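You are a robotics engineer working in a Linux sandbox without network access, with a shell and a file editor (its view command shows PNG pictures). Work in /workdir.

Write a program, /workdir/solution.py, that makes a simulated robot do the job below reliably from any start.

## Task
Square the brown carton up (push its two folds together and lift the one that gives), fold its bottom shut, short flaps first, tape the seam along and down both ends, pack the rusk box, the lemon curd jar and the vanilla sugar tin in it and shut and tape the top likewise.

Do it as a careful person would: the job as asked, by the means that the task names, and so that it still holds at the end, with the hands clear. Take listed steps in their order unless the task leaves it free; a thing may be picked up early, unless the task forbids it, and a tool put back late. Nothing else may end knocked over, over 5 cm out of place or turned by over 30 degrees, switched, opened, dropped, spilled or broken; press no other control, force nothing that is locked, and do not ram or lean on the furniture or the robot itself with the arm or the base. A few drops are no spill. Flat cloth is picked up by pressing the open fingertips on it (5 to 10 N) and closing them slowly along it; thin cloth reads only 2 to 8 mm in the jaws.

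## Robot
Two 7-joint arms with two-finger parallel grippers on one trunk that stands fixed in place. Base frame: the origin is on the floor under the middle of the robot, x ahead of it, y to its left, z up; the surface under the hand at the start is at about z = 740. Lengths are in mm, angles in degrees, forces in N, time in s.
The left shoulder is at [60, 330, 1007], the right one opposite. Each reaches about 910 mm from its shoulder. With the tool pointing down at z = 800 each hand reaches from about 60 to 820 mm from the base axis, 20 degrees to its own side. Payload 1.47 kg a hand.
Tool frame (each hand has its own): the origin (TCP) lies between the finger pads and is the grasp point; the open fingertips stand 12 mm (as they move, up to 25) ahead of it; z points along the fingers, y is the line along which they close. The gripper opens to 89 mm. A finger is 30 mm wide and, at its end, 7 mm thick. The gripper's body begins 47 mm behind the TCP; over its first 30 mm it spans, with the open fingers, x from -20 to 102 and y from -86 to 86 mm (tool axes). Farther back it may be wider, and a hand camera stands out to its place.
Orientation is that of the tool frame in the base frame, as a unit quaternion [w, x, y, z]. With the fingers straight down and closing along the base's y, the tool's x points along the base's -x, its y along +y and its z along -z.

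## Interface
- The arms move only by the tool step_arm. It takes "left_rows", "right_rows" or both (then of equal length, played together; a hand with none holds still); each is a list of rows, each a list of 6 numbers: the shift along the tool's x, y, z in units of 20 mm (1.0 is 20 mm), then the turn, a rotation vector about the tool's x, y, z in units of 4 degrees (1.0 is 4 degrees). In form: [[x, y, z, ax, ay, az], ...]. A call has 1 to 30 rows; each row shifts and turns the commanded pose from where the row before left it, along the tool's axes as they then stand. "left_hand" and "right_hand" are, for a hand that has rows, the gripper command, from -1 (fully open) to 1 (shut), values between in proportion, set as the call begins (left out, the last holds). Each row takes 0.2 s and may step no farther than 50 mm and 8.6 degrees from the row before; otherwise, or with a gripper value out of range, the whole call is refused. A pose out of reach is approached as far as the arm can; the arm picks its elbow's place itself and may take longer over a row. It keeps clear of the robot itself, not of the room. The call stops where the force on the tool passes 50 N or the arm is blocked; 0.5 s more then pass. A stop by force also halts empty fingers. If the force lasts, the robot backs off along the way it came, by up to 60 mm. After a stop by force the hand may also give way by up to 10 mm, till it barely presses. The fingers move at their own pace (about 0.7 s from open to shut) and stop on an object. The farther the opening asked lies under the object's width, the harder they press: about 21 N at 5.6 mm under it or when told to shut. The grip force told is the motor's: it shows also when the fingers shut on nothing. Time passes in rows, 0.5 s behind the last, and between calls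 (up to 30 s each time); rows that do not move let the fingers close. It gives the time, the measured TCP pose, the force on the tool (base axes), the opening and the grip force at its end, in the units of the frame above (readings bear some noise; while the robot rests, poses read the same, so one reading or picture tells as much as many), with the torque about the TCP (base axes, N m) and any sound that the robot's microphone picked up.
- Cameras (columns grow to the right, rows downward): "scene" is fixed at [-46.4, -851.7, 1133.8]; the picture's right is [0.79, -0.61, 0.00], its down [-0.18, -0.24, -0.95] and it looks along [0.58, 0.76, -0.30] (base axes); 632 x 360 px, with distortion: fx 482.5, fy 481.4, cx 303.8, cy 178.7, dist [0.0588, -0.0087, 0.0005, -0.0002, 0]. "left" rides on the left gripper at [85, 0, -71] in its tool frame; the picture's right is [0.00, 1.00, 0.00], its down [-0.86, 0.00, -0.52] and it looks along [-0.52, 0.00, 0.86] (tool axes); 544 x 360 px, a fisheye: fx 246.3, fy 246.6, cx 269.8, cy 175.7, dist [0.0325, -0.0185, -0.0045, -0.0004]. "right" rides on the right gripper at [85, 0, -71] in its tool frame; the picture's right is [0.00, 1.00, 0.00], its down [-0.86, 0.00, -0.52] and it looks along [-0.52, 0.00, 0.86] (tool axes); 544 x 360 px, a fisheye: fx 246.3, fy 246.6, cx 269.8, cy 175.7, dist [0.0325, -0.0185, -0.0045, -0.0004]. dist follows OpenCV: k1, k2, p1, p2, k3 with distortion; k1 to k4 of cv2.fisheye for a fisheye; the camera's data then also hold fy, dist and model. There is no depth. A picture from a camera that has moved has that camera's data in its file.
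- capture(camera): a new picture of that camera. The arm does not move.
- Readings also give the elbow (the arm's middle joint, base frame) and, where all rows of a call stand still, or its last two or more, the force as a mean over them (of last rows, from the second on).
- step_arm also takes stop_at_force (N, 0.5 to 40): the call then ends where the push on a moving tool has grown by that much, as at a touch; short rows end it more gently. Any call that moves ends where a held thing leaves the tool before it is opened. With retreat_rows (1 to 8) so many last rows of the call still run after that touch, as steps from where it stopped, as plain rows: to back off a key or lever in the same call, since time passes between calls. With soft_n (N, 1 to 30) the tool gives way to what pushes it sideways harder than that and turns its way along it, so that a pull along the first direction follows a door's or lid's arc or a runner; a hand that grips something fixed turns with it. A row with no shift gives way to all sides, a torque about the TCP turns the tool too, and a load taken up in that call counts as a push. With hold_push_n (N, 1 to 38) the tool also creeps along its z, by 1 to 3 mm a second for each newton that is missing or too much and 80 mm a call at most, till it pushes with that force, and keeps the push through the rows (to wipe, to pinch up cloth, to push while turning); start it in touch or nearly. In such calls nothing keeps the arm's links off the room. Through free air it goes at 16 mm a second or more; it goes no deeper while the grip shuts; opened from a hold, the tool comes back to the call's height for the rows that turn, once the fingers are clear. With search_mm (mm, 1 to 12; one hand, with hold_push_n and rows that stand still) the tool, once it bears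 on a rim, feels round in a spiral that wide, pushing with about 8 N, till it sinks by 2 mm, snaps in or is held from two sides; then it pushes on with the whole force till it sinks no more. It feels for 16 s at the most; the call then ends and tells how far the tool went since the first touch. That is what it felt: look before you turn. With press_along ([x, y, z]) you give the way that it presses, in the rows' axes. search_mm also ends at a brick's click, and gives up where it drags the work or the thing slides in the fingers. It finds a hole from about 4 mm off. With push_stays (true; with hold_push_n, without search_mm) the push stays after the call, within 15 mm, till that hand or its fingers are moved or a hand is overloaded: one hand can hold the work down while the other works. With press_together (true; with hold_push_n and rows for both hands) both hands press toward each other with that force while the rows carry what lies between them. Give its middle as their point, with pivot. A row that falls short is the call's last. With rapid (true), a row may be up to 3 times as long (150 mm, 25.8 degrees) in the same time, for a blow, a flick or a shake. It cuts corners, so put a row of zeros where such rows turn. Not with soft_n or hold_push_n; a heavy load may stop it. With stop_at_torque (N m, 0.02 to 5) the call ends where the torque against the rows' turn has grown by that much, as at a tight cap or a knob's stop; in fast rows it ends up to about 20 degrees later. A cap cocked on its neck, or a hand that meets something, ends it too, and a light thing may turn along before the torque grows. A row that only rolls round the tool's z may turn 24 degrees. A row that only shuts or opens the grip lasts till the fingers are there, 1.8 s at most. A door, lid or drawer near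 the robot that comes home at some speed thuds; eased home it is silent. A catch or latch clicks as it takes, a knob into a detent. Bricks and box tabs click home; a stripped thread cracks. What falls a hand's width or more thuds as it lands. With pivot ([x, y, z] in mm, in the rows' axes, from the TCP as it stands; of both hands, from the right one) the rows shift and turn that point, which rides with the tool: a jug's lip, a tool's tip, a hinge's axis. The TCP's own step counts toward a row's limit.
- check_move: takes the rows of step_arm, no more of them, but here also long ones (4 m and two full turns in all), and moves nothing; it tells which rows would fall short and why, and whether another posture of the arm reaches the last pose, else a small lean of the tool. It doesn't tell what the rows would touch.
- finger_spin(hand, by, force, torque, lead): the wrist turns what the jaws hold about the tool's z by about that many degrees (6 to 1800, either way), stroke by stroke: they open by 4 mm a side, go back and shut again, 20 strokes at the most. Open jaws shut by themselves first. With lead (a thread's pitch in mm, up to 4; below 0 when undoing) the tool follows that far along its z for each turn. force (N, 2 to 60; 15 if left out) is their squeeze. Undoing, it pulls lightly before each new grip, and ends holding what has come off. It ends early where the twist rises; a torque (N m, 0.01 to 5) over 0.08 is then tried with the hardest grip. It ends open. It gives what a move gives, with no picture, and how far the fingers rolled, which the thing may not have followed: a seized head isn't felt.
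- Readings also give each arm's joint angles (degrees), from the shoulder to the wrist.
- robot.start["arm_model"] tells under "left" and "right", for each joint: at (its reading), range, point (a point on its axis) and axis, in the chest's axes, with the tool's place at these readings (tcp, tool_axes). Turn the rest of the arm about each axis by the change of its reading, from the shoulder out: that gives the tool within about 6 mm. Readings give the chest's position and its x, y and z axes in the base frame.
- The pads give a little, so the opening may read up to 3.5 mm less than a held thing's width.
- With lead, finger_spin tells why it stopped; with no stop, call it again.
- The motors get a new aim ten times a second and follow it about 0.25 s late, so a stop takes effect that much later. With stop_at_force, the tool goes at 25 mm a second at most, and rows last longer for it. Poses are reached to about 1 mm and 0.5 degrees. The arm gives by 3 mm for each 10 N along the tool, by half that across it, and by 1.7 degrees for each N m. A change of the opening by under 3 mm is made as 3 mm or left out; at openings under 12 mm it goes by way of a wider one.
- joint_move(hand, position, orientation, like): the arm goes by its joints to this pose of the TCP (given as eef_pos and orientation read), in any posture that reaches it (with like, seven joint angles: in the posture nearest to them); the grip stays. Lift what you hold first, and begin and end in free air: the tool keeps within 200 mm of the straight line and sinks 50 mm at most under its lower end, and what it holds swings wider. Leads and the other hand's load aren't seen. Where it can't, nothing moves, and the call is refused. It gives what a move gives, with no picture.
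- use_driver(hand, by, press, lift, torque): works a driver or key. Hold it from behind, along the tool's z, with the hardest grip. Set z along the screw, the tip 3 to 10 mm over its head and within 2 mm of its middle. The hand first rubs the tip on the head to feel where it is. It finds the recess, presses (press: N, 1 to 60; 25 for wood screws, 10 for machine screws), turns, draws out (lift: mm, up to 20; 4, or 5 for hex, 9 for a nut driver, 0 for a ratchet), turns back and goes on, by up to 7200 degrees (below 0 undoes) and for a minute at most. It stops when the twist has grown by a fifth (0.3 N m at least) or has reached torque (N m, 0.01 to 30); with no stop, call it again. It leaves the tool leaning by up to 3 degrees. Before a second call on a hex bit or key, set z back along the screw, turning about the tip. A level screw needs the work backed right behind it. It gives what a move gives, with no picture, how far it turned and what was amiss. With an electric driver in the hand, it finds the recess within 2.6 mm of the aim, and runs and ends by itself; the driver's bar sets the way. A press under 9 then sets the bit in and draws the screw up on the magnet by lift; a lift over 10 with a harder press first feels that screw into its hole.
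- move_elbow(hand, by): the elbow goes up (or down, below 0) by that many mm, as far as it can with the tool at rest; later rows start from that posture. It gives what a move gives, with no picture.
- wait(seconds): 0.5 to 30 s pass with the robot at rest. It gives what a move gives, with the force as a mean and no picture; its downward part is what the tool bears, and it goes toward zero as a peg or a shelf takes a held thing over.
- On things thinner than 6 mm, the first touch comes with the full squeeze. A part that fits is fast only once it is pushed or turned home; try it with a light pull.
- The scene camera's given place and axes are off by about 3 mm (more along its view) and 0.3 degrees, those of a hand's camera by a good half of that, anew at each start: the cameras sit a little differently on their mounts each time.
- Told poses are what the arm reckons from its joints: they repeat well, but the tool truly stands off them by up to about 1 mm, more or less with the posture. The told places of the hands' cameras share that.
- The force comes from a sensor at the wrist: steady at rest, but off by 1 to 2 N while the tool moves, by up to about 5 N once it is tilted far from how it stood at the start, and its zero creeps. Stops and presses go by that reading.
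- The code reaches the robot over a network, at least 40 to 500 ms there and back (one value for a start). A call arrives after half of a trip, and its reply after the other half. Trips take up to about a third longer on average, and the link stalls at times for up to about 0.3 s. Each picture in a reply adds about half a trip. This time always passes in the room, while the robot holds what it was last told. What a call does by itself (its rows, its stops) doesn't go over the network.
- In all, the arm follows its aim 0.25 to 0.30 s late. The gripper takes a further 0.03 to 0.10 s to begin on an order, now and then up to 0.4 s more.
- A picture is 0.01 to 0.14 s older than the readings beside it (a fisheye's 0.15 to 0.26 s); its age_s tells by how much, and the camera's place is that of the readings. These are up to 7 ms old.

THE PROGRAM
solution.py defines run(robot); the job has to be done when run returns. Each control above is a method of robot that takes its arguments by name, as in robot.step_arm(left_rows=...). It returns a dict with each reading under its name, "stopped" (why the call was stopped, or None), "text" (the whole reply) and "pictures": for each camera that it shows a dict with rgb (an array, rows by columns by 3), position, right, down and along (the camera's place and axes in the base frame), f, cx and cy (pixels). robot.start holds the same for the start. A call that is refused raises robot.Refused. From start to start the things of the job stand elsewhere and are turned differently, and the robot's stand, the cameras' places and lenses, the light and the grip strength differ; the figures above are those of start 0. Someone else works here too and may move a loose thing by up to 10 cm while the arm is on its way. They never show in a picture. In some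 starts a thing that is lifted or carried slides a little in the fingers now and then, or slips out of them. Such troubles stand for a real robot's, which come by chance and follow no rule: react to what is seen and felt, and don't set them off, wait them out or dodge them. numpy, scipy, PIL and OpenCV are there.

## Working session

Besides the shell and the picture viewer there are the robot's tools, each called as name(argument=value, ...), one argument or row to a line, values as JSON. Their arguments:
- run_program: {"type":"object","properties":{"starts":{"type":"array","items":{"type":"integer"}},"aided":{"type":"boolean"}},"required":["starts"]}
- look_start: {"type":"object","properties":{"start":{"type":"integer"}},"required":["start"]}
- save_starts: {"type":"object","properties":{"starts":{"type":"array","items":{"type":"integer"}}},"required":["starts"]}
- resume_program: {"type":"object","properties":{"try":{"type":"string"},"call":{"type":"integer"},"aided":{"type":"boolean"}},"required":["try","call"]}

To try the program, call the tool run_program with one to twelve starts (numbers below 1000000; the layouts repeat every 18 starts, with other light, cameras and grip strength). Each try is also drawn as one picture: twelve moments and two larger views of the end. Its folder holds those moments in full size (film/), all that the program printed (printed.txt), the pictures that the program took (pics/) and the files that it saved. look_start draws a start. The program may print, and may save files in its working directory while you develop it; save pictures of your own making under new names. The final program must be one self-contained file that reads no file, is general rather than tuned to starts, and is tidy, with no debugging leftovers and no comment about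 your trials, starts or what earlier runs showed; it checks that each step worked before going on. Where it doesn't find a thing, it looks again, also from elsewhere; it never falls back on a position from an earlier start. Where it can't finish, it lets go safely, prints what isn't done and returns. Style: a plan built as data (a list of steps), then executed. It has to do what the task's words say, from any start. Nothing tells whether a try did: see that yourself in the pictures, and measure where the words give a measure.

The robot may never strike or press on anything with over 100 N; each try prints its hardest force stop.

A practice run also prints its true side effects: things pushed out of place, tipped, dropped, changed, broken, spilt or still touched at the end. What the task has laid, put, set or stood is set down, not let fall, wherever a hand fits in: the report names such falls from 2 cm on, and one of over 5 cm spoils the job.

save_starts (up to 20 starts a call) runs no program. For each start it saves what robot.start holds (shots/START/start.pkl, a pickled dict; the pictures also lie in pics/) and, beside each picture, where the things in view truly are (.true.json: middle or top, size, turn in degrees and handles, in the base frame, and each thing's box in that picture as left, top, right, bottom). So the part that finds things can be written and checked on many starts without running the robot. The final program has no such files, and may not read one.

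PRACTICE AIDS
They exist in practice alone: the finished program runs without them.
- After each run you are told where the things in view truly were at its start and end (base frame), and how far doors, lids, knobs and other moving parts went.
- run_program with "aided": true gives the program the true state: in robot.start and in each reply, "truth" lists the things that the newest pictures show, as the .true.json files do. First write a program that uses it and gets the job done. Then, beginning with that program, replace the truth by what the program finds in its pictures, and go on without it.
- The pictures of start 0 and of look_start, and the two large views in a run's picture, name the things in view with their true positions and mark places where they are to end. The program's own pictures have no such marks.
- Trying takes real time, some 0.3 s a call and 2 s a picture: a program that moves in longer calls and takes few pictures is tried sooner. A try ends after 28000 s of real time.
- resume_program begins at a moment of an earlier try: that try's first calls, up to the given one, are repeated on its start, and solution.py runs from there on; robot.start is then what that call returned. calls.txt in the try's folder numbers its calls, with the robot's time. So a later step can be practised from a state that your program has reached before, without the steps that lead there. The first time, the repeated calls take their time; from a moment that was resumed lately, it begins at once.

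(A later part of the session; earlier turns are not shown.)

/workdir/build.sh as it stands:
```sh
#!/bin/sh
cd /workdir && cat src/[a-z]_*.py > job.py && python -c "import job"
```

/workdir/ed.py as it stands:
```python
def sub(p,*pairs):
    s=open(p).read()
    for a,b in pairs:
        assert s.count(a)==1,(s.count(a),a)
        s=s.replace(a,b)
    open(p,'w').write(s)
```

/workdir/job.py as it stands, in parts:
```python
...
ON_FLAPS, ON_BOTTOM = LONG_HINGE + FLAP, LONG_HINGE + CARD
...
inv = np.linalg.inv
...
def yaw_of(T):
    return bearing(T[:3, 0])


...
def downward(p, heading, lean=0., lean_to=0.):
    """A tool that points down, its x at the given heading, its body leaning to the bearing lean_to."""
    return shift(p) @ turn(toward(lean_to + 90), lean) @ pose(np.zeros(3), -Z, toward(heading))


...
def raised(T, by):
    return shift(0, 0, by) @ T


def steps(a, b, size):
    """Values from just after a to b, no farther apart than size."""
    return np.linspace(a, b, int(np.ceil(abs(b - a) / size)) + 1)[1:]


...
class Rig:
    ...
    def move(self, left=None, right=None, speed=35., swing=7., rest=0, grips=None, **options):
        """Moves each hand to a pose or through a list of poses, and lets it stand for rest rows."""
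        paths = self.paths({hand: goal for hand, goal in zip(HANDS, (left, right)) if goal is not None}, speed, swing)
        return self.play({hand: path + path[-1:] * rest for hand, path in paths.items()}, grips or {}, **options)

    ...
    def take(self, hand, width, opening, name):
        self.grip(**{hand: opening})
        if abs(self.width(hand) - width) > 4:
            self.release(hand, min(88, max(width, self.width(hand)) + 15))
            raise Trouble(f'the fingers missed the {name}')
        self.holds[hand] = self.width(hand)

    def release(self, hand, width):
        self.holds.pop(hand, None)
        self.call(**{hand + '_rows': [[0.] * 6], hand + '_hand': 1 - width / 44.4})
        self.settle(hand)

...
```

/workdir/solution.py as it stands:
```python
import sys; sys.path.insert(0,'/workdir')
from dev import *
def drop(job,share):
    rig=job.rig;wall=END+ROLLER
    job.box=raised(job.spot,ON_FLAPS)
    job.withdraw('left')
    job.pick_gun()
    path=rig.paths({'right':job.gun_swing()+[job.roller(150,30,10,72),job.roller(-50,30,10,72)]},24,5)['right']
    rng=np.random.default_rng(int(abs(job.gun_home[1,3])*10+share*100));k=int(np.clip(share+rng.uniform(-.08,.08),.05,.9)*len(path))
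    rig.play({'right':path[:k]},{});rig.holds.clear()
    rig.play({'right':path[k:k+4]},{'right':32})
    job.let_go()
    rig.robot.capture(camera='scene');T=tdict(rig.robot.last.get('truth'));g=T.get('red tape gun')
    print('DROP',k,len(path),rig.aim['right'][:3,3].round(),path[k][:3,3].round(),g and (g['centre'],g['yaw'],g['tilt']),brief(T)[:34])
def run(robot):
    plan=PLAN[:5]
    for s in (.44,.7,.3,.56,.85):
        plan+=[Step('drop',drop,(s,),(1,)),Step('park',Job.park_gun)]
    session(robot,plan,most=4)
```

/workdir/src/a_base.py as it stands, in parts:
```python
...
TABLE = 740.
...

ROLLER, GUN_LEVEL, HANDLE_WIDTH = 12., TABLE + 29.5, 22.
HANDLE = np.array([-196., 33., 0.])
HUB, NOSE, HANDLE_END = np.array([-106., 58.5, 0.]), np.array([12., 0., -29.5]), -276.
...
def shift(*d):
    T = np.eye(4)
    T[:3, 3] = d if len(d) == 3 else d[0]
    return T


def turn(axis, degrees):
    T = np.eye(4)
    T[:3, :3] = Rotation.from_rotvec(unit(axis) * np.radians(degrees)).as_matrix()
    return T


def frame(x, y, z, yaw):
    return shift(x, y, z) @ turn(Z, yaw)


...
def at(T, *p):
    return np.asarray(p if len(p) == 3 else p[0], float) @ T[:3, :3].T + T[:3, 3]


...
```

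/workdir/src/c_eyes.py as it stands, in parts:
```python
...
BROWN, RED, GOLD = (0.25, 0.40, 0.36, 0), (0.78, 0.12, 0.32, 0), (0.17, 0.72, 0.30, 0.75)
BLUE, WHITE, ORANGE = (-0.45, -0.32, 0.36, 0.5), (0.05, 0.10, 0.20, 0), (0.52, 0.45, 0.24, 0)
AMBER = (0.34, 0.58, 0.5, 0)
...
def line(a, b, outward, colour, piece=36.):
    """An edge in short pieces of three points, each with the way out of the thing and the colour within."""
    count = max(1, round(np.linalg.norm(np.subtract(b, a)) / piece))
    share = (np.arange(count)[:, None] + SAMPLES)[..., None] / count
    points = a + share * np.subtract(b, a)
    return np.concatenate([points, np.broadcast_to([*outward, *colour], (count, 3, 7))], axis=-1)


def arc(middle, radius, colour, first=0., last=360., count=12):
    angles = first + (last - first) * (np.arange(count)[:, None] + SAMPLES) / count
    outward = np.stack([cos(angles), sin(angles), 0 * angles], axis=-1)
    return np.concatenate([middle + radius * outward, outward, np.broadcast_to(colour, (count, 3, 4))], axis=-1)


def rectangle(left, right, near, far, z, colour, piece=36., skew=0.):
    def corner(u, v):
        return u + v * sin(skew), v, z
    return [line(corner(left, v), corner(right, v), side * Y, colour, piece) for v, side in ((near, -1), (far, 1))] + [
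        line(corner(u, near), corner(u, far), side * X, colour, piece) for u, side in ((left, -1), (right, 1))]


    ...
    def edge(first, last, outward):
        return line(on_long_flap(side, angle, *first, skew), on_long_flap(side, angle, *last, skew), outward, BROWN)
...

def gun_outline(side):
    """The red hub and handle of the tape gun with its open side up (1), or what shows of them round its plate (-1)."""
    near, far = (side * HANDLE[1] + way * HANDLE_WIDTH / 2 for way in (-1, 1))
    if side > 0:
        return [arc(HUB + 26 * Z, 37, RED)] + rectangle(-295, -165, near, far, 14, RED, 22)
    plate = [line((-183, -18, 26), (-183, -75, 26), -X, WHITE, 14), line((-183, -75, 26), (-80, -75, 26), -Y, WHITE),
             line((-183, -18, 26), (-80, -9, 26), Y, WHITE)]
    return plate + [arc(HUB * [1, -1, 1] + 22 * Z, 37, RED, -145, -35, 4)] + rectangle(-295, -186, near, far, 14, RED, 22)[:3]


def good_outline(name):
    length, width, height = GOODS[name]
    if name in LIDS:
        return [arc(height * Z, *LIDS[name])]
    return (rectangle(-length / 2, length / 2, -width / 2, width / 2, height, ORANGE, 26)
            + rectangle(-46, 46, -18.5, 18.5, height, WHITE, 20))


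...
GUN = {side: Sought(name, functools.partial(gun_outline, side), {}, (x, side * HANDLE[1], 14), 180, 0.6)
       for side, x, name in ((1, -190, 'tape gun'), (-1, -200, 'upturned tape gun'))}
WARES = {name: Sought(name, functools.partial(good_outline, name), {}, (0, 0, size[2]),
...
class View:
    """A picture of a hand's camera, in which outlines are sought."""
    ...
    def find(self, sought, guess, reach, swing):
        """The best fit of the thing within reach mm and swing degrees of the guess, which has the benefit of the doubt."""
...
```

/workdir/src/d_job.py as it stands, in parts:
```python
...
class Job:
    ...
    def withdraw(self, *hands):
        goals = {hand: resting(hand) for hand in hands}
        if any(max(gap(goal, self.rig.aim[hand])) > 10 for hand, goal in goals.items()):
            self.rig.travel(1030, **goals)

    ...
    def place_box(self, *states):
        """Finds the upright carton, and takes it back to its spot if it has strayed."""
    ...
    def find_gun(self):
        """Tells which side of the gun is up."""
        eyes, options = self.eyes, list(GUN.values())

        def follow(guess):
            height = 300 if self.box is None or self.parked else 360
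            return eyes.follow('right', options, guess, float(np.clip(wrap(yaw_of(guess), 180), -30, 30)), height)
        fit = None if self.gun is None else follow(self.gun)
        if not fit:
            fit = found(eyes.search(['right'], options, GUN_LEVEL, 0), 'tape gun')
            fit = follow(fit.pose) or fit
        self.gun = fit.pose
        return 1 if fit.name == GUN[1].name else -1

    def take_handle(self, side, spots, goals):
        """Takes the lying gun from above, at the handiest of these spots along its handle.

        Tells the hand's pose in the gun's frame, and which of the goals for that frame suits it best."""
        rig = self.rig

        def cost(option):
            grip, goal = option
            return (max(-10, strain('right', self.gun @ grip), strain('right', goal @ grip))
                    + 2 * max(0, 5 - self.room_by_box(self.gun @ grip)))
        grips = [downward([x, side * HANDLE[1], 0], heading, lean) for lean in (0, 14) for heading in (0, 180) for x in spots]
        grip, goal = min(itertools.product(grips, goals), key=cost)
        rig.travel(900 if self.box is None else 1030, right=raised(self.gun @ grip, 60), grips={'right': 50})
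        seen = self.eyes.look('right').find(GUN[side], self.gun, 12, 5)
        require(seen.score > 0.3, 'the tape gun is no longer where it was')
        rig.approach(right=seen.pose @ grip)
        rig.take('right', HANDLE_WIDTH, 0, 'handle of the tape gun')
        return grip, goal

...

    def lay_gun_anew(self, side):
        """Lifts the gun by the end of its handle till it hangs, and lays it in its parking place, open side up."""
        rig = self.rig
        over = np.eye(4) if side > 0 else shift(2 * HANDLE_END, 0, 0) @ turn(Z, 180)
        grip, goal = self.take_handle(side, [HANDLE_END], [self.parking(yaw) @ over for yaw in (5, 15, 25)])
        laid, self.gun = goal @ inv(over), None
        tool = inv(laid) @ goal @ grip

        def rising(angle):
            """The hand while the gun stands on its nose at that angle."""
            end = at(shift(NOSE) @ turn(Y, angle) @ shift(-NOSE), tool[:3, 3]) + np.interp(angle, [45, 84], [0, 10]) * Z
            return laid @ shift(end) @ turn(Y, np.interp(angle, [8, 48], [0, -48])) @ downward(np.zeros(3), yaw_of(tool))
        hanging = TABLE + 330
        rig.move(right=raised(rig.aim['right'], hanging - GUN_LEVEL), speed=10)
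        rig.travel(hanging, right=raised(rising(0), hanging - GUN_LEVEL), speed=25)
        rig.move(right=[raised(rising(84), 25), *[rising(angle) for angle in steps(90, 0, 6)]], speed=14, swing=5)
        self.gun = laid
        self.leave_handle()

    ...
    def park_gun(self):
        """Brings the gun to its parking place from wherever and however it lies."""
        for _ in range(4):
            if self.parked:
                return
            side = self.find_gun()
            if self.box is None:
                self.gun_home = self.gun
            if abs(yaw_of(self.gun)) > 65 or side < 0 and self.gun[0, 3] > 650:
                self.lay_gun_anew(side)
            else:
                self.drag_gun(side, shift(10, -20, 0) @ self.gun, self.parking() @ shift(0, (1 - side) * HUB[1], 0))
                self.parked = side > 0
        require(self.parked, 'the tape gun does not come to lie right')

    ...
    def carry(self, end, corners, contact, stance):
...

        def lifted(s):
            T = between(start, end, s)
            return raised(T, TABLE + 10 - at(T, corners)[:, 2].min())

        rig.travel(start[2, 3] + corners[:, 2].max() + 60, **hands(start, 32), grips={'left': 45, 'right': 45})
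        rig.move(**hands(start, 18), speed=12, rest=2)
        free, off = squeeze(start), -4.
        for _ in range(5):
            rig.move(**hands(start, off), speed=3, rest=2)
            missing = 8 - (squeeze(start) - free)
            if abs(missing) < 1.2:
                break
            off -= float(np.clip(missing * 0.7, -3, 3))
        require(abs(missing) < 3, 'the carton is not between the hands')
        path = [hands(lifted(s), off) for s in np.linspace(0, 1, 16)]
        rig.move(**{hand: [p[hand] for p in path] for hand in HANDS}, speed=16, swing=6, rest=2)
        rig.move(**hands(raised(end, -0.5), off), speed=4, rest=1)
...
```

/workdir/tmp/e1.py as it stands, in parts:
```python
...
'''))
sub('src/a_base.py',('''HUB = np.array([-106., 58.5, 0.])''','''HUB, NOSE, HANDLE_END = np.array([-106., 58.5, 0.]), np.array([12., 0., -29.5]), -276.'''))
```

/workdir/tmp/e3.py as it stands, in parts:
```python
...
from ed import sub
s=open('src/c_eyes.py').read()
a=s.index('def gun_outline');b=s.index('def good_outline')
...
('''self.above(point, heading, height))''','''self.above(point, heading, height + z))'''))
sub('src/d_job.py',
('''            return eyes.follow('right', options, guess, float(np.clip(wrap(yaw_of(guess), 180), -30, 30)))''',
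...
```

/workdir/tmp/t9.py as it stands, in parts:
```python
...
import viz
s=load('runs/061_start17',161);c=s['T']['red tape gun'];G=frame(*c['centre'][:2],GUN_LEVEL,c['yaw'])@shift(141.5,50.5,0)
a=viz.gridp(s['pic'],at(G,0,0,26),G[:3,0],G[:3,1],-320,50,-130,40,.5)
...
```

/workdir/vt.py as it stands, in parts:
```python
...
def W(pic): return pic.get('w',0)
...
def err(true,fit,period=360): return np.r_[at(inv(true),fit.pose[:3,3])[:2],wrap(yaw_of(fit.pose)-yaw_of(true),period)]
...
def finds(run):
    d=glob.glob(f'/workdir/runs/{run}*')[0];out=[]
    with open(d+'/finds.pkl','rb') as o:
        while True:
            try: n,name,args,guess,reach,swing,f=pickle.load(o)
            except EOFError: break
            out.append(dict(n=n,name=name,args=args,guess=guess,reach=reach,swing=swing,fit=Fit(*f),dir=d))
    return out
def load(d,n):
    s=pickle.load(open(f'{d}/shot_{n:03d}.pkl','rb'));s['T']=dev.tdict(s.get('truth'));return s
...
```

View /workdir/tmp/v.png

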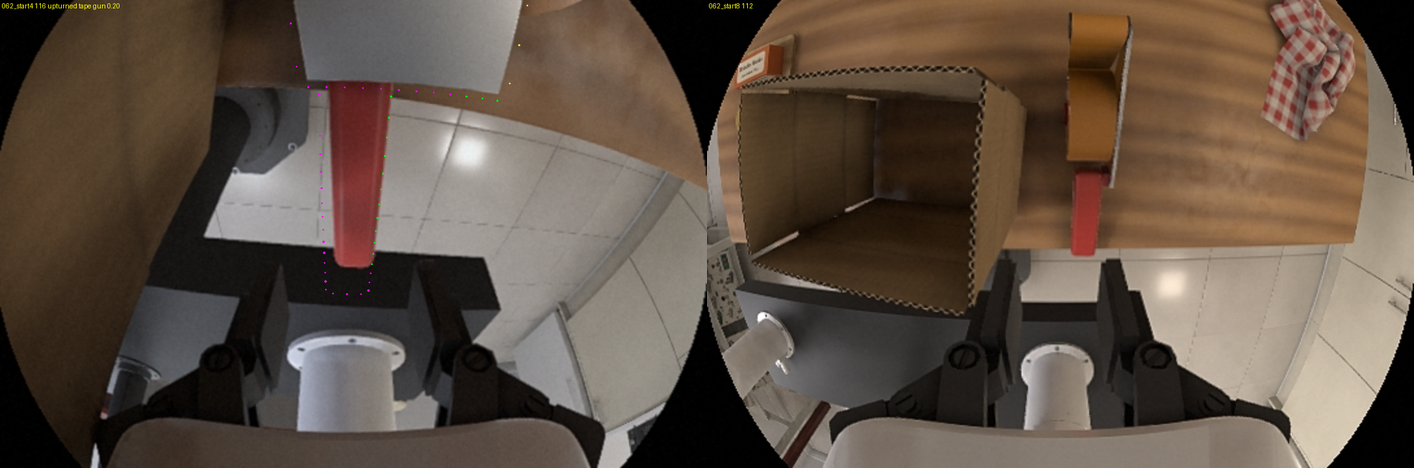

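```bash
cd /workdir; cat > tmp/e4.py <<'E'
import sys;sys.path.insert(0,'/workdir')
from ed import sub
s=open('src/c_eyes.py').read()
a=s.index('def gun_outline');b=s.index('def good_outline')
s=s[:a]+'''def placed(T, edges):
    return [np.concatenate([at(T, edge[..., :3]), edge[..., 3:]], axis=-1) for edge in edges]


def gun_outline(side):
    """The tape gun with its open side up (1), its plate up (-1), or on edge, resting on its roll and handle (0)."""
    near, far = (side * HANDLE[1] + way * HANDLE_WIDTH[side] / 2 for way in (-1, 1))
    if side > 0:
        return [arc(HUB + 26 * Z, 37, RED)] + rectangle(-295, -165, near, far, 14, RED, 22)
    if side < 0:
        plate = [line((-183, -18, 26), (-183, -75, 26), -X, WHITE, 14), line((-183, -75, 26), (-80, -75, 26), -Y, WHITE),
                 line((-183, -18, 26), (-80, -9, 26), Y, WHITE), arc(HUB * [1, -1, 1] + 22 * Z, 37, RED, -145, -35, 4)]
        return placed(shift(0, 0, 8) @ turn(Y, -4), plate + rectangle(-295, -186, near, far, 14, RED, 22)[:3])
    roll = [line((-140, y, 62), (-72, y, 62), np.sign(y) * Y, AMBER, 18) for y in (-24, 24)]
    roll.append(line((-160, -24, 25), (-160, 24, 25), -X, AMBER, 16))
    return roll + placed(shift(HUB[0], 0, 24.5) @ turn(Y, -21), rectangle(-189, -59, near, far, 36, RED, 22)[:3])


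'''+s[b:]
open('src/c_eyes.py','w').write(s)
sub('src/c_eyes.py',("""(-1, -200, 'upturned tape gun'))}""","""(-1, -200, 'upturned tape gun'), (0, -222, 'tape gun on edge'))}"""))
sub('src/a_base.py',('''ROLLER, GUN_LEVEL, HANDLE_WIDTH = 12., TABLE + 29.5, 22.''','''ROLLER, GUN_LEVEL, HANDLE_WIDTH = 12., TABLE + 29.5, {1: 22., -1: 22., 0: 28.}'''),('-276.','-256.'))
E
python tmp/e4.py; ./build.sh; cat > tmp/t10.py <<'E'
import sys;sys.path.insert(0,'/workdir')
from vt import *
for run in sys.argv[1:]:
    o=[];done=set()
    for f in finds(run):
        if 'gun' not in f['name'] or f['n'] in done: continue
        s=load(f['dir'],f['n']);c=s['T'].get('red tape gun');done.add(f['n'])
        if not c: continue
        side=1 if c['tilt']<45 else -1 if c['tilt']>135 else 0
        G=frame(*c['centre'][:2],GUN_LEVEL,c['yaw'])@shift(141.5,-50.5*side,0)
        v=View(s['pic'],W(s['pic']));fits={k:v.find(GUN[k],G@shift(5,5,0),f['reach'] if f['reach']<20 else 70,min(24,f['swing'])) for k in GUN}
        o.append(f"{f['n']}{'c' if f['reach']<20 else ''}:"+'/'.join(('*'*(k==side))+f"{fits[k].score*100:.0f}" for k in GUN)+f"{err(G,fits[side]).round().astype(int).tolist()}".replace(', ',','))
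    print(run,*o[:16])
E
python tmp/t10.py 061_start3 062_start8 062_start4 062_start17 061_start8
```

```text
061_start3 13:*81/44/58[4,2,-1] 18:*94/47/52[2,4,0] 22c:*72/8/10[4,3,0] 90:*92/46/52[3,5,1] 109:2/4/*33[25,18,9] 112:25/35/*46[6,17,5] 115:5/7/*20[-12,12,2] 123:2/7/*27[-1,-5,-2] 126:24/34/*46[5,21,7] 129:7/8/*21[-10,13,2] 137:2/7/*27[-2,-1,0] 140:25/32/*49[8,18,6] 143:8/5/*23[-11,16,4] 151:3/7/*27[-1,-3,-1] 154:24/33/*45[5,20,7] 157:4/4/*21[-10,10,1]
062_start8 22:*88/42/71[-1,3,-1] 27:*90/44/50[0,3,1] 31c:*68/12/8[3,2,0] 95:*92/45/52[0,3,1] 112:41/43/*88[5,0,0] 116:50/40/*61[2,5,2] 120:51/42/*60[2,12,3] 123:48/43/*67[-12,4,1] 126:50/41/*59[2,-8,-2] 129:36/36/*71[8,28,9] 134:41/38/*61[3,5,2] 138:51/41/*59[2,13,3] 141:48/44/*67[-11,5,1] 144:51/43/*59[2,-9,-2] 147:0/7/*21[17,-13,-2] 155:39/43/*87[6,-6,-2]
062_start4 22:*94/47/53[3,4,1] 27c:*67/16/9[7,3,0] 90:*92/46/51[2,5,0] 106:29/*83/33[3,9,1] 109:39/*91/34[5,6,0] 112:37/*91/32[4,7,1] 116c:0/*30/1[4,-4,-2] 124:39/*93/30[5,7,0] 127:37/*91/31[4,7,1] 131c:0/*31/4[1,-3,-1] 139:38/*91/32[4,6,0] 142:36/*90/32[4,7,1] 146c:0/*32/1[3,-4,-2] 154:40/*93/31[5,6,0] 157:34/*90/31[4,7,1] 161c:0/*30/1[1,-2,-1]
062_start17 13:*78/45/52[-3,2,-2] 17:*96/47/50[0,4,0] 21c:*69/6/13[2,1,0] 83:*95/46/52[0,3,0] 100:34/*82/45[0,10,2] 103:42/*88/42[0,5,0] 106:42/*97/42[1,5,0] 110c:0/*44/3[-1,-2,-1] 118:42/*95/47[2,3,0] 121:40/*92/36[1,5,0] 125c:0/*52/0[-1,2,0] 143:*92/47/55[0,4,0] 148c:*69/1/10[3,0,0] 157:*93/45/52[0,5,1] 173:35/*85/58[-3,7,2] 176:42/*96/49[-1,2,1]
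061_start8 22:*89/41/70[-1,3,-1] 27:*91/45/51[0,3,1] 31c:*68/5/8[6,1,0] 94:*92/45/50[0,3,1] 111:38/*90/41[2,5,1] 116:41/*80/38[3,1,0] 120:40/*93/40[2,5,1] 124:42/*94/40[2,4,0] 128:42/*97/39[1,5,1] 132c:1/*60/5[3,-1,0] 141:42/*93/41[2,1,0] 145:39/*91/36[1,3,1] 149c:0/*52/0[2,2,0] 158:42/*94/40[2,1,0] 162:39/*91/35[1,4,1] 166c:0/*52/0[2,1,0]
```

```bash
cd /workdir; cat > tmp/e5.py <<'E'
import sys;sys.path.insert(0,'/workdir')
from ed import sub
sub('src/d_job.py',
('''        return 1 if fit.name == GUN[1].name else -1
''','''        return next(side for side in GUN if GUN[side].name == fit.name)
'''),
('seen.score > 0.3,','seen.score > 0.22,'),
('''        rig.take('right', HANDLE_WIDTH, 0, 'handle of the tape gun')
        return grip, goal''','''        rig.take('right', HANDLE_WIDTH[side], 0, 'handle of the tape gun')
        return grip, goal'''),
("rig.take('right', HANDLE_WIDTH, 0,","rig.take('right', HANDLE_WIDTH[1], 0,"),
('''        grips = [downward([x, side * HANDLE[1], 0], heading, lean) for lean in (0, 14) for heading in (0, 180) for x in spots]
''','''        grips = [downward([x, side * HANDLE[1], 0], heading, lean) for lean in (0, 14) for heading in (0, 180) for x in spots
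                 if side or heading or not lean]
'''),
('''    def lay_gun_anew(self, side):''','''    def tip_gun_over(self):
        """Tips a gun that stands on edge on to its plate."""
        rig = self.rig
        self.take_handle(0, [-266], [self.gun])
        rim = self.gun @ shift(0, -26, TABLE - GUN_LEVEL)
        rig.move(right=[rim @ turn(X, angle) @ inv(rim) @ rig.aim['right'] for angle in steps(0, 48, 6)], swing=4)
        rig.release('right', 56)
        rig.move(right=rig.aim['right'] @ shift(0, 0, -90), speed=12)

    def lay_gun_anew(self, side):'''),
('''*[rising(angle) for angle in steps(90, 0, 6)]], speed=14, swing=5)
''','''*[rising(angle) for angle in steps(90, 6, 6)]], speed=14, swing=5)
        rig.move(right=rising(0), speed=3, stop_at_force=6)
'''),
('''            if abs(yaw_of(self.gun)) > 65 or''','''            if side == 0:
                self.tip_gun_over()
            elif abs(yaw_of(self.gun)) > 65 or'''),
('''        for _ in range(4):
            if self.parked:''','''        for _ in range(5):
            if self.parked:'''))
E
python tmp/e5.py; ./build.sh; sed -i 's/(.44,.7,.3,.56,.85)/(.44,.4,.7,.5,.85)/' solution.py; python - <<'E'
from ed import sub
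sub('solution.py',("    job.box=raised(job.spot,ON_FLAPS)\n    job.withdraw('left')\n","    job.box=raised(job.spot,ON_FLAPS) if job.box is None else job.box\n    job.place_box('open')\n    job.withdraw('left')\n"))
E
```

```text
(no output)
```

run_program(
  starts=[8,17,4],
  aided=true,
)

```text
start 8: the program ran to its end; ended at 372 s after 186 calls; force stops 0; side effects: none; picture: runs/063_start8/film.png
truly, at the start (base frame, mm): brown carton middle [498.0, -124.0, 742.0], turned -121.0 degrees; rusk box middle [620.0, 194.0, 770.0], turned -90.0 degrees; brown carton inside top [460.0, -100.0, 818.0], turned -121.0 degrees; lemon curd jar middle [531.0, 210.0, 772.0], turned -93.0 degrees; vanilla sugar tin middle [440.0, 195.0, 770.0], turned -93.0 degrees; brown carton back wall middle [420.0, -252.0, 751.0], turned to 178.0 degrees (shut 90.0, open 0.0); brown carton back bottom flap middle [344.0, -205.0, 751.0], turned to 0.0 degrees (shut 90.0, open 0.0); brown carton front bottom flap middle [422.0, -77.0, 742.0], turned to 0.0 degrees (shut 90.0, open 0.0); brown carton left wall middle [516.0, -94.0, 748.0], turned to 2.0 degrees (shut 90.0, open 0.0); brown carton left bottom flap middle [444.0, -49.0, 748.0], turned to 0.0 degrees (shut 90.0, open 0.0); brown carton back top flap middle [496.0, -298.0, 751.0], turned to 0.0 degrees (shut 90.0, open 0.0); brown carton front top flap middle [574.0, -170.0, 742.0], turned to 0.0 degrees (shut 90.0, open 0.0); brown carton left top flap middle [589.0, -138.0, 748.0], turned to 0.0 degrees (shut 90.0, open 0.0); gift board middle [530.0, 200.0, 745.0], turned -93.0 degrees; red tape gun middle [538.0, -469.0, 769.0], turned 8.0 degrees
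truly, at the end (base frame, mm): brown carton middle [349.0, -161.0, 866.0], turned -97.0 degrees; rusk box middle [620.0, 194.0, 770.0], turned -90.0 degrees; brown carton inside top [426.0, -171.0, 911.0], turned -97.0 degrees; lemon curd jar middle [531.0, 210.0, 772.0], turned -93.0 degrees; vanilla sugar tin middle [440.0, 195.0, 770.0], turned -93.0 degrees; brown carton right bottom flap middle [411.0, -281.0, 951.0], turned to -0.0 degrees (shut 90.0, open 0.0); red tape gun middle [443.0, -384.0, 789.0], turned -8.0 degrees; brown carton right wall middle [412.0, -281.0, 866.0], turned to 90.6 degrees (shut 90.0, open 0.0); brown carton right top flap middle [411.0, -281.0, 782.0], turned to -0.0 degrees (shut 90.0, open 0.0); brown carton back bottom flap middle [502.0, -179.0, 955.0], turned to 0.1 degrees (shut 90.0, open 0.0); brown carton front bottom flap middle [350.0, -161.0, 955.0], turned to 0.1 degrees (shut 90.0, open 0.0); brown carton back wall middle [502.0, -179.0, 866.0], turned to 89.4 degrees (shut 90.0, open 0.0); brown carton back top flap middle [502.0, -179.0, 778.0], turned to 0.1 degrees (shut 90.0, open 0.0); brown carton front top flap middle [350.0, -161.0, 778.0], turned to 1.6 degrees (shut 90.0, open 0.0); checked napkin middle [625.0, -744.0, 758.0], its own corners [[662.0, -711.0, 741.0], [721.0, -802.0, 741.0], [637.0, -841.0, 741.0], [495.0, -635.0, 741.0]], 28% lying open; gift board middle [530.0, 200.0, 745.0], turned -93.0 degrees
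truly, parts that move: brown carton back wall turns from 90 (shut) to 0 (open) degrees: 178 at the start, 45 to 178 on the way, 89.4 at the end; brown carton back bottom flap turns from 90 (shut) to 0 (open) degrees: 0 at the start, 0 to 0.1 on the way, 0.1 at the end; brown carton front bottom flap turns from 90 (shut) to 0 (open) degrees: 0 at the start, 0 to 0.2 on the way, 0.1 at the end; brown carton left wall turns from 90 (shut) to 0 (open) degrees: 2 at the start, 2 to 135 on the way, 90.6 at the end; brown carton left bottom flap turns from 90 (shut) to 0 (open) degrees: 0 at the start, 0 to 0 on the way, 0 at the end; brown carton back top flap turns from 90 (shut) to 0 (open) degrees: 0 at the start, 0 to 0.1 on the way, 0.1 at the end; brown carton front top flap turns from 90 (shut) to 0 (open) degrees: 0 at the start, 0 to 1.7 on the way, 1.6 at the end; brown carton left top flap turns from 90 (shut) to 0 (open) degrees: 0 at the start, 0 to 0 on the way, 0 at the end
== step 6 k10 (resume call 186) park
Could not park: the fingers missed the handle of the tape gun.
Could not park: the fingers missed the handle of the tape gun.
Could not park: the fingers missed the handle of the tape gun.
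Could not park: the fingers missed the handle of the tape gun.

start 17: the program ran to its end; ended at 415 s after 175 calls; force stops 0; side effects: none; picture: runs/063_start17/film.png
truly, at the start (base frame, mm): brown carton middle [361.0, -94.0, 742.0], turned -92.0 degrees; rusk box middle [431.0, 275.0, 770.0], turned 30.0 degrees; brown carton inside top [316.0, -92.0, 818.0], turned -92.0 degrees; lemon curd jar middle [464.0, 190.0, 772.0], turned 27.0 degrees; vanilla sugar tin middle [523.0, 119.0, 770.0], turned 27.0 degrees; brown carton front top flap middle [449.0, -98.0, 742.0], turned to 0.0 degrees (shut 90.0, open 0.0); brown carton left top flap middle [447.0, -63.0, 748.0], turned to 0.0 degrees (shut 90.0, open 0.0); gift board middle [473.0, 195.0, 745.0], turned 27.0 degrees; brown carton back top flap middle [443.0, -248.0, 751.0], turned to 0.0 degrees (shut 90.0, open 0.0); brown carton left wall middle [362.0, -59.0, 748.0], turned to 2.0 degrees (shut 90.0, open 0.0); brown carton back wall middle [354.0, -244.0, 751.0], turned to 178.0 degrees (shut 90.0, open 0.0); brown carton left bottom flap middle [277.0, -55.0, 748.0], turned to 0.0 degrees (shut 90.0, open 0.0); brown carton front bottom flap middle [272.0, -90.0, 742.0], turned to 0.0 degrees (shut 90.0, open 0.0); brown carton back bottom flap middle [265.0, -240.0, 751.0], turned to 0.0 degrees (shut 90.0, open 0.0); carton leaflet middle [776.0, 60.0, 873.0], turned -99.0 degrees; red tape gun middle [424.0, -493.0, 769.0], turned -11.0 degrees
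truly, at the end (base frame, mm): brown carton middle [348.0, -63.0, 866.0], turned -95.0 degrees; rusk box middle [431.0, 275.0, 770.0], turned 30.0 degrees; brown carton inside top [425.0, -69.0, 911.0], turned -95.0 degrees; lemon curd jar middle [464.0, 190.0, 772.0], turned 27.0 degrees; vanilla sugar tin middle [523.0, 120.0, 770.0], turned 27.0 degrees; brown carton right bottom flap middle [415.0, -184.0, 951.0], turned to -0.1 degrees (shut 90.0, open 0.0); brown carton right wall middle [415.0, -184.0, 866.0], turned to 87.1 degrees (shut 90.0, open 0.0); red tape gun middle [408.0, -224.0, 769.0], turned -15.0 degrees; checked napkin middle [525.0, -744.0, 758.0], its own corners [[562.0, -711.0, 741.0], [621.0, -802.0, 741.0], [537.0, -841.0, 741.0], [395.0, -635.0, 741.0]], 28% lying open; brown carton right top flap middle [415.0, -183.0, 782.0], turned to 1.5 degrees (shut 90.0, open 0.0); gift board middle [473.0, 195.0, 745.0], turned 27.0 degrees; brown carton back bottom flap middle [501.0, -83.0, 955.0], turned to 0.1 degrees (shut 90.0, open 0.0); brown carton front bottom flap middle [349.0, -63.0, 955.0], turned to 0.8 degrees (shut 90.0, open 0.0)
truly, parts that move: brown carton front top flap turns from 90 (shut) to 0 (open) degrees: 0 at the start, 0 to 1.6 on the way, 0.9 at the end; brown carton left top flap turns from 90 (shut) to 0 (open) degrees: 0 at the start, 0 to 2 on the way, 1.7 at the end; brown carton back top flap turns from 90 (shut) to 0 (open) degrees: 0 at the start, -0.1 to 0.1 on the way, 0.1 at the end; brown carton left wall turns from 90 (shut) to 0 (open) degrees: 2 at the start, 2 to 135 on the way, 87.1 at the end; brown carton back wall turns from 90 (shut) to 0 (open) degrees: 178 at the start, 45 to 178 on the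 way, 92.9 at the end; brown carton left bottom flap turns from 90 (shut) to 0 (open) degrees: 0 at the start, 0 to 0.1 on the way, 0.1 at the end; brown carton front bottom flap turns from 90 (shut) to 0 (open) degrees: 0 at the start, 0 to 1 on the way, 0.8 at the end; brown carton back bottom flap turns from 90 (shut) to 0 (open) degrees: 0 at the start, 0 to 0.1 on the way, 0.1 at the end
== step 6 k10 (resume call 175) park
Could not park: a hand met something on its way.
Could not park: a hand met something on its way.
Could not park: a hand met something on its way.
Could not park: a hand met something on its way.

start 4: the program ran to its end; ended at 346 s after 152 calls; force stops 0; side effects: none; picture: runs/063_start4/film.png
truly, at the start (base frame, mm): brown carton middle [508.0, -181.0, 742.0], turned -66.0 degrees; rusk box middle [490.0, 55.0, 770.0], turned 127.0 degrees; brown carton inside top [467.0, -199.0, 818.0], turned -66.0 degrees; lemon curd jar middle [571.0, 96.0, 772.0], turned 124.0 degrees; vanilla sugar tin middle [635.0, 163.0, 770.0], turned 124.0 degrees; gift board middle [565.0, 105.0, 745.0], turned 124.0 degrees; brown carton left bottom flap middle [416.0, -183.0, 748.0], turned to 0.0 degrees (shut 90.0, open 0.0); brown carton front bottom flap middle [427.0, -217.0, 742.0], turned to 0.0 degrees (shut 90.0, open 0.0); brown carton back bottom flap middle [487.0, -354.0, 751.0], turned to 0.0 degrees (shut 90.0, open 0.0); brown carton left wall middle [494.0, -149.0, 748.0], turned to 2.0 degrees (shut 90.0, open 0.0); brown carton back wall middle [568.0, -319.0, 751.0], turned to 178.0 degrees (shut 90.0, open 0.0); brown carton left top flap middle [572.0, -115.0, 748.0], turned to 0.0 degrees (shut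 90.0, open 0.0); brown carton front top flap middle [590.0, -146.0, 742.0], turned to 0.0 degrees (shut 90.0, open 0.0); brown carton back top flap middle [649.0, -283.0, 751.0], turned to 0.0 degrees (shut 90.0, open 0.0)
truly, at the end (base frame, mm): brown carton middle [345.0, -127.0, 866.0], turned -98.0 degrees; rusk box middle [490.0, 55.0, 770.0], turned 127.0 degrees; brown carton inside top [421.0, -138.0, 911.0], turned -98.0 degrees; lemon curd jar middle [571.0, 96.0, 772.0], turned 124.0 degrees; vanilla sugar tin middle [635.0, 163.0, 770.0], turned 124.0 degrees; red tape gun middle [700.0, -603.0, 767.0], turned 6.0 degrees; checked napkin middle [675.0, -844.0, 758.0], its own corners [[712.0, -811.0, 741.0], [771.0, -902.0, 741.0], [687.0, -941.0, 741.0], [545.0, -735.0, 741.0]], 28% lying open; brown carton right bottom flap middle [405.0, -251.0, 951.0], turned to -0.0 degrees (shut 90.0, open 0.0); brown carton right wall middle [405.0, -251.0, 866.0], turned to 88.2 degrees (shut 90.0, open 0.0)
truly, parts that move: brown carton left bottom flap turns from 90 (shut) to 0 (open) degrees: 0 at the start, 0 to 0 on the way, 0 at the end; brown carton front bottom flap turns from 90 (shut) to 0 (open) degrees: 0 at the start, 0 to 0.2 on the way, 0.1 at the end; brown carton back bottom flap turns from 90 (shut) to 0 (open) degrees: 0 at the start, 0 to 0.1 on the way, 0.1 at the end; brown carton left wall turns from 90 (shut) to 0 (open) degrees: 2 at the start, 2 to 135 on the way, 88.2 at the end; brown carton back wall turns from 90 (shut) to 0 (open) degrees: 178 at the start, 45 to 178 on the way, 91.8 at the end; brown carton left top flap turns from 90 (shut) to 0 (open) degrees: 0 at the start, 0 to 1.6 on the way, 1.6 at the end; brown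 carton front top flap turns from 90 (shut) to 0 (open) degrees: 0 at the start, 0 to 1.3 on the way, 1.3 at the end; brown carton back top flap turns from 90 (shut) to 0 (open) degrees: 0 at the start, 0 to 0.1 on the way, 0.1 at the end
== step 6 k10 (resume call 152) park
Could not park: the right hand fell short by 92 mm and 180 degrees.
While letting go: the right hand fell short by 9 mm and 1 degrees.
While letting go: the right hand fell short by 9 mm and 0 degrees.
While letting go: the right hand fell short by 9 mm and 0 degrees.
Could not park: the right hand fell short by 80 mm and 179 degrees.
While letting go: the right hand fell short by 11 mm and 0 degrees.
While letting go: the right hand fell short by 11 mm and 0 degrees.
While letting go: the right hand fell short by 11 mm and 0 degrees.
Could not park: the right hand fell short by 75 mm and 178 degrees.
While letting go: the right hand fell short by 11 mm and 1 degrees.
While letting go: the right hand fell short by 12 mm and 0 degrees.
While letting go: the right hand fell short by 12 mm and 0 degrees.
Could not park: the right hand fell short by 74 mm and 177 degrees.
While letting go: the right hand fell short by 12 mm and 1 degrees.
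While letting go: the right hand fell short by 12 mm and 0 degrees.
While letting go: the right hand fell short by 12 mm and 0 degrees.
```

```bash
cd /workdir && ls && wc -l src/*.py && cat solution.py && cat lg.sh && cat build.sh
```

```text
__pycache__
arms.py
build.sh
cam.py
clear.py
conf.py
core.py
dev.py
devrig.py
dry.py
ed.py
job.py
keep
kin.py
lay.py
lg.sh
montage.py
pics
post.py
runs
shots
shots.py
solution.py
src
start0
sw.py
tmp
viz.py
vt.py
  146 src/a_base.py
  232 src/b_rig.py
  300 src/c_eyes.py
  670 src/d_job.py
   62 src/e_plan.py
 1410 total
import sys; sys.path.insert(0,'/workdir')
from dev import *
def drop(job,share):
    rig=job.rig;wall=END+ROLLER
    job.box=raised(job.spot,ON_FLAPS) if job.box is None else job.box
    job.place_box('open')
    job.withdraw('left')
    job.pick_gun()
    path=rig.paths({'right':job.gun_swing()+[job.roller(150,30,10,72),job.roller(-50,30,10,72)]},24,5)['right']
    rng=np.random.default_rng(int(abs(job.gun_home[1,3])*10+share*100));k=int(np.clip(share+rng.uniform(-.08,.08),.05,.9)*len(path))
    rig.play({'right':path[:k]},{});rig.holds.clear()
    rig.play({'right':path[k:k+4]},{'right':32})
    job.let_go()
    rig.robot.capture(camera='scene');T=tdict(rig.robot.last.get('truth'));g=T.get('red tape gun')
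    print('DROP',k,len(path),rig.aim['right'][:3,3].round(),path[k][:3,3].round(),g and (g['centre'],g['yaw'],g['tilt']),brief(T)[:34])
def run(robot):
    plan=PLAN[:5]
    for s in (.44,.4,.7,.5,.85):
        plan+=[Step('drop',drop,(s,),(1,)),Step('park',Job.park_gun)]
    session(robot,plan,most=4)
#!/bin/bash
# lg.sh run_start K0 K1 [q] : log of executed steps k0..k1
f=$(ls -d /workdir/runs/$1*|head -1)/log.txt
if [ -n "$4" ]; then sed -n "/== step [0-9]* k$2 /,/== step [0-9]* k$3 /p" $f | sed 's/  */ /g; s/\[ /[/g' | cut -c1-200; else sed -n "/== step [0-9]* k$2 /,/== step [0-9]* k$3 /p" $f | sed 's/q\[[^]]*\]//g; s/stopped in row/S/; s/\.0,/,/g; s/  */ /g; s/\[ /[/g; s/ t[0-9]* step/ s/' | cut -c1-150; fi
#!/bin/sh
cd /workdir && cat src/[a-z]_*.py > job.py && python -c "import job"
```

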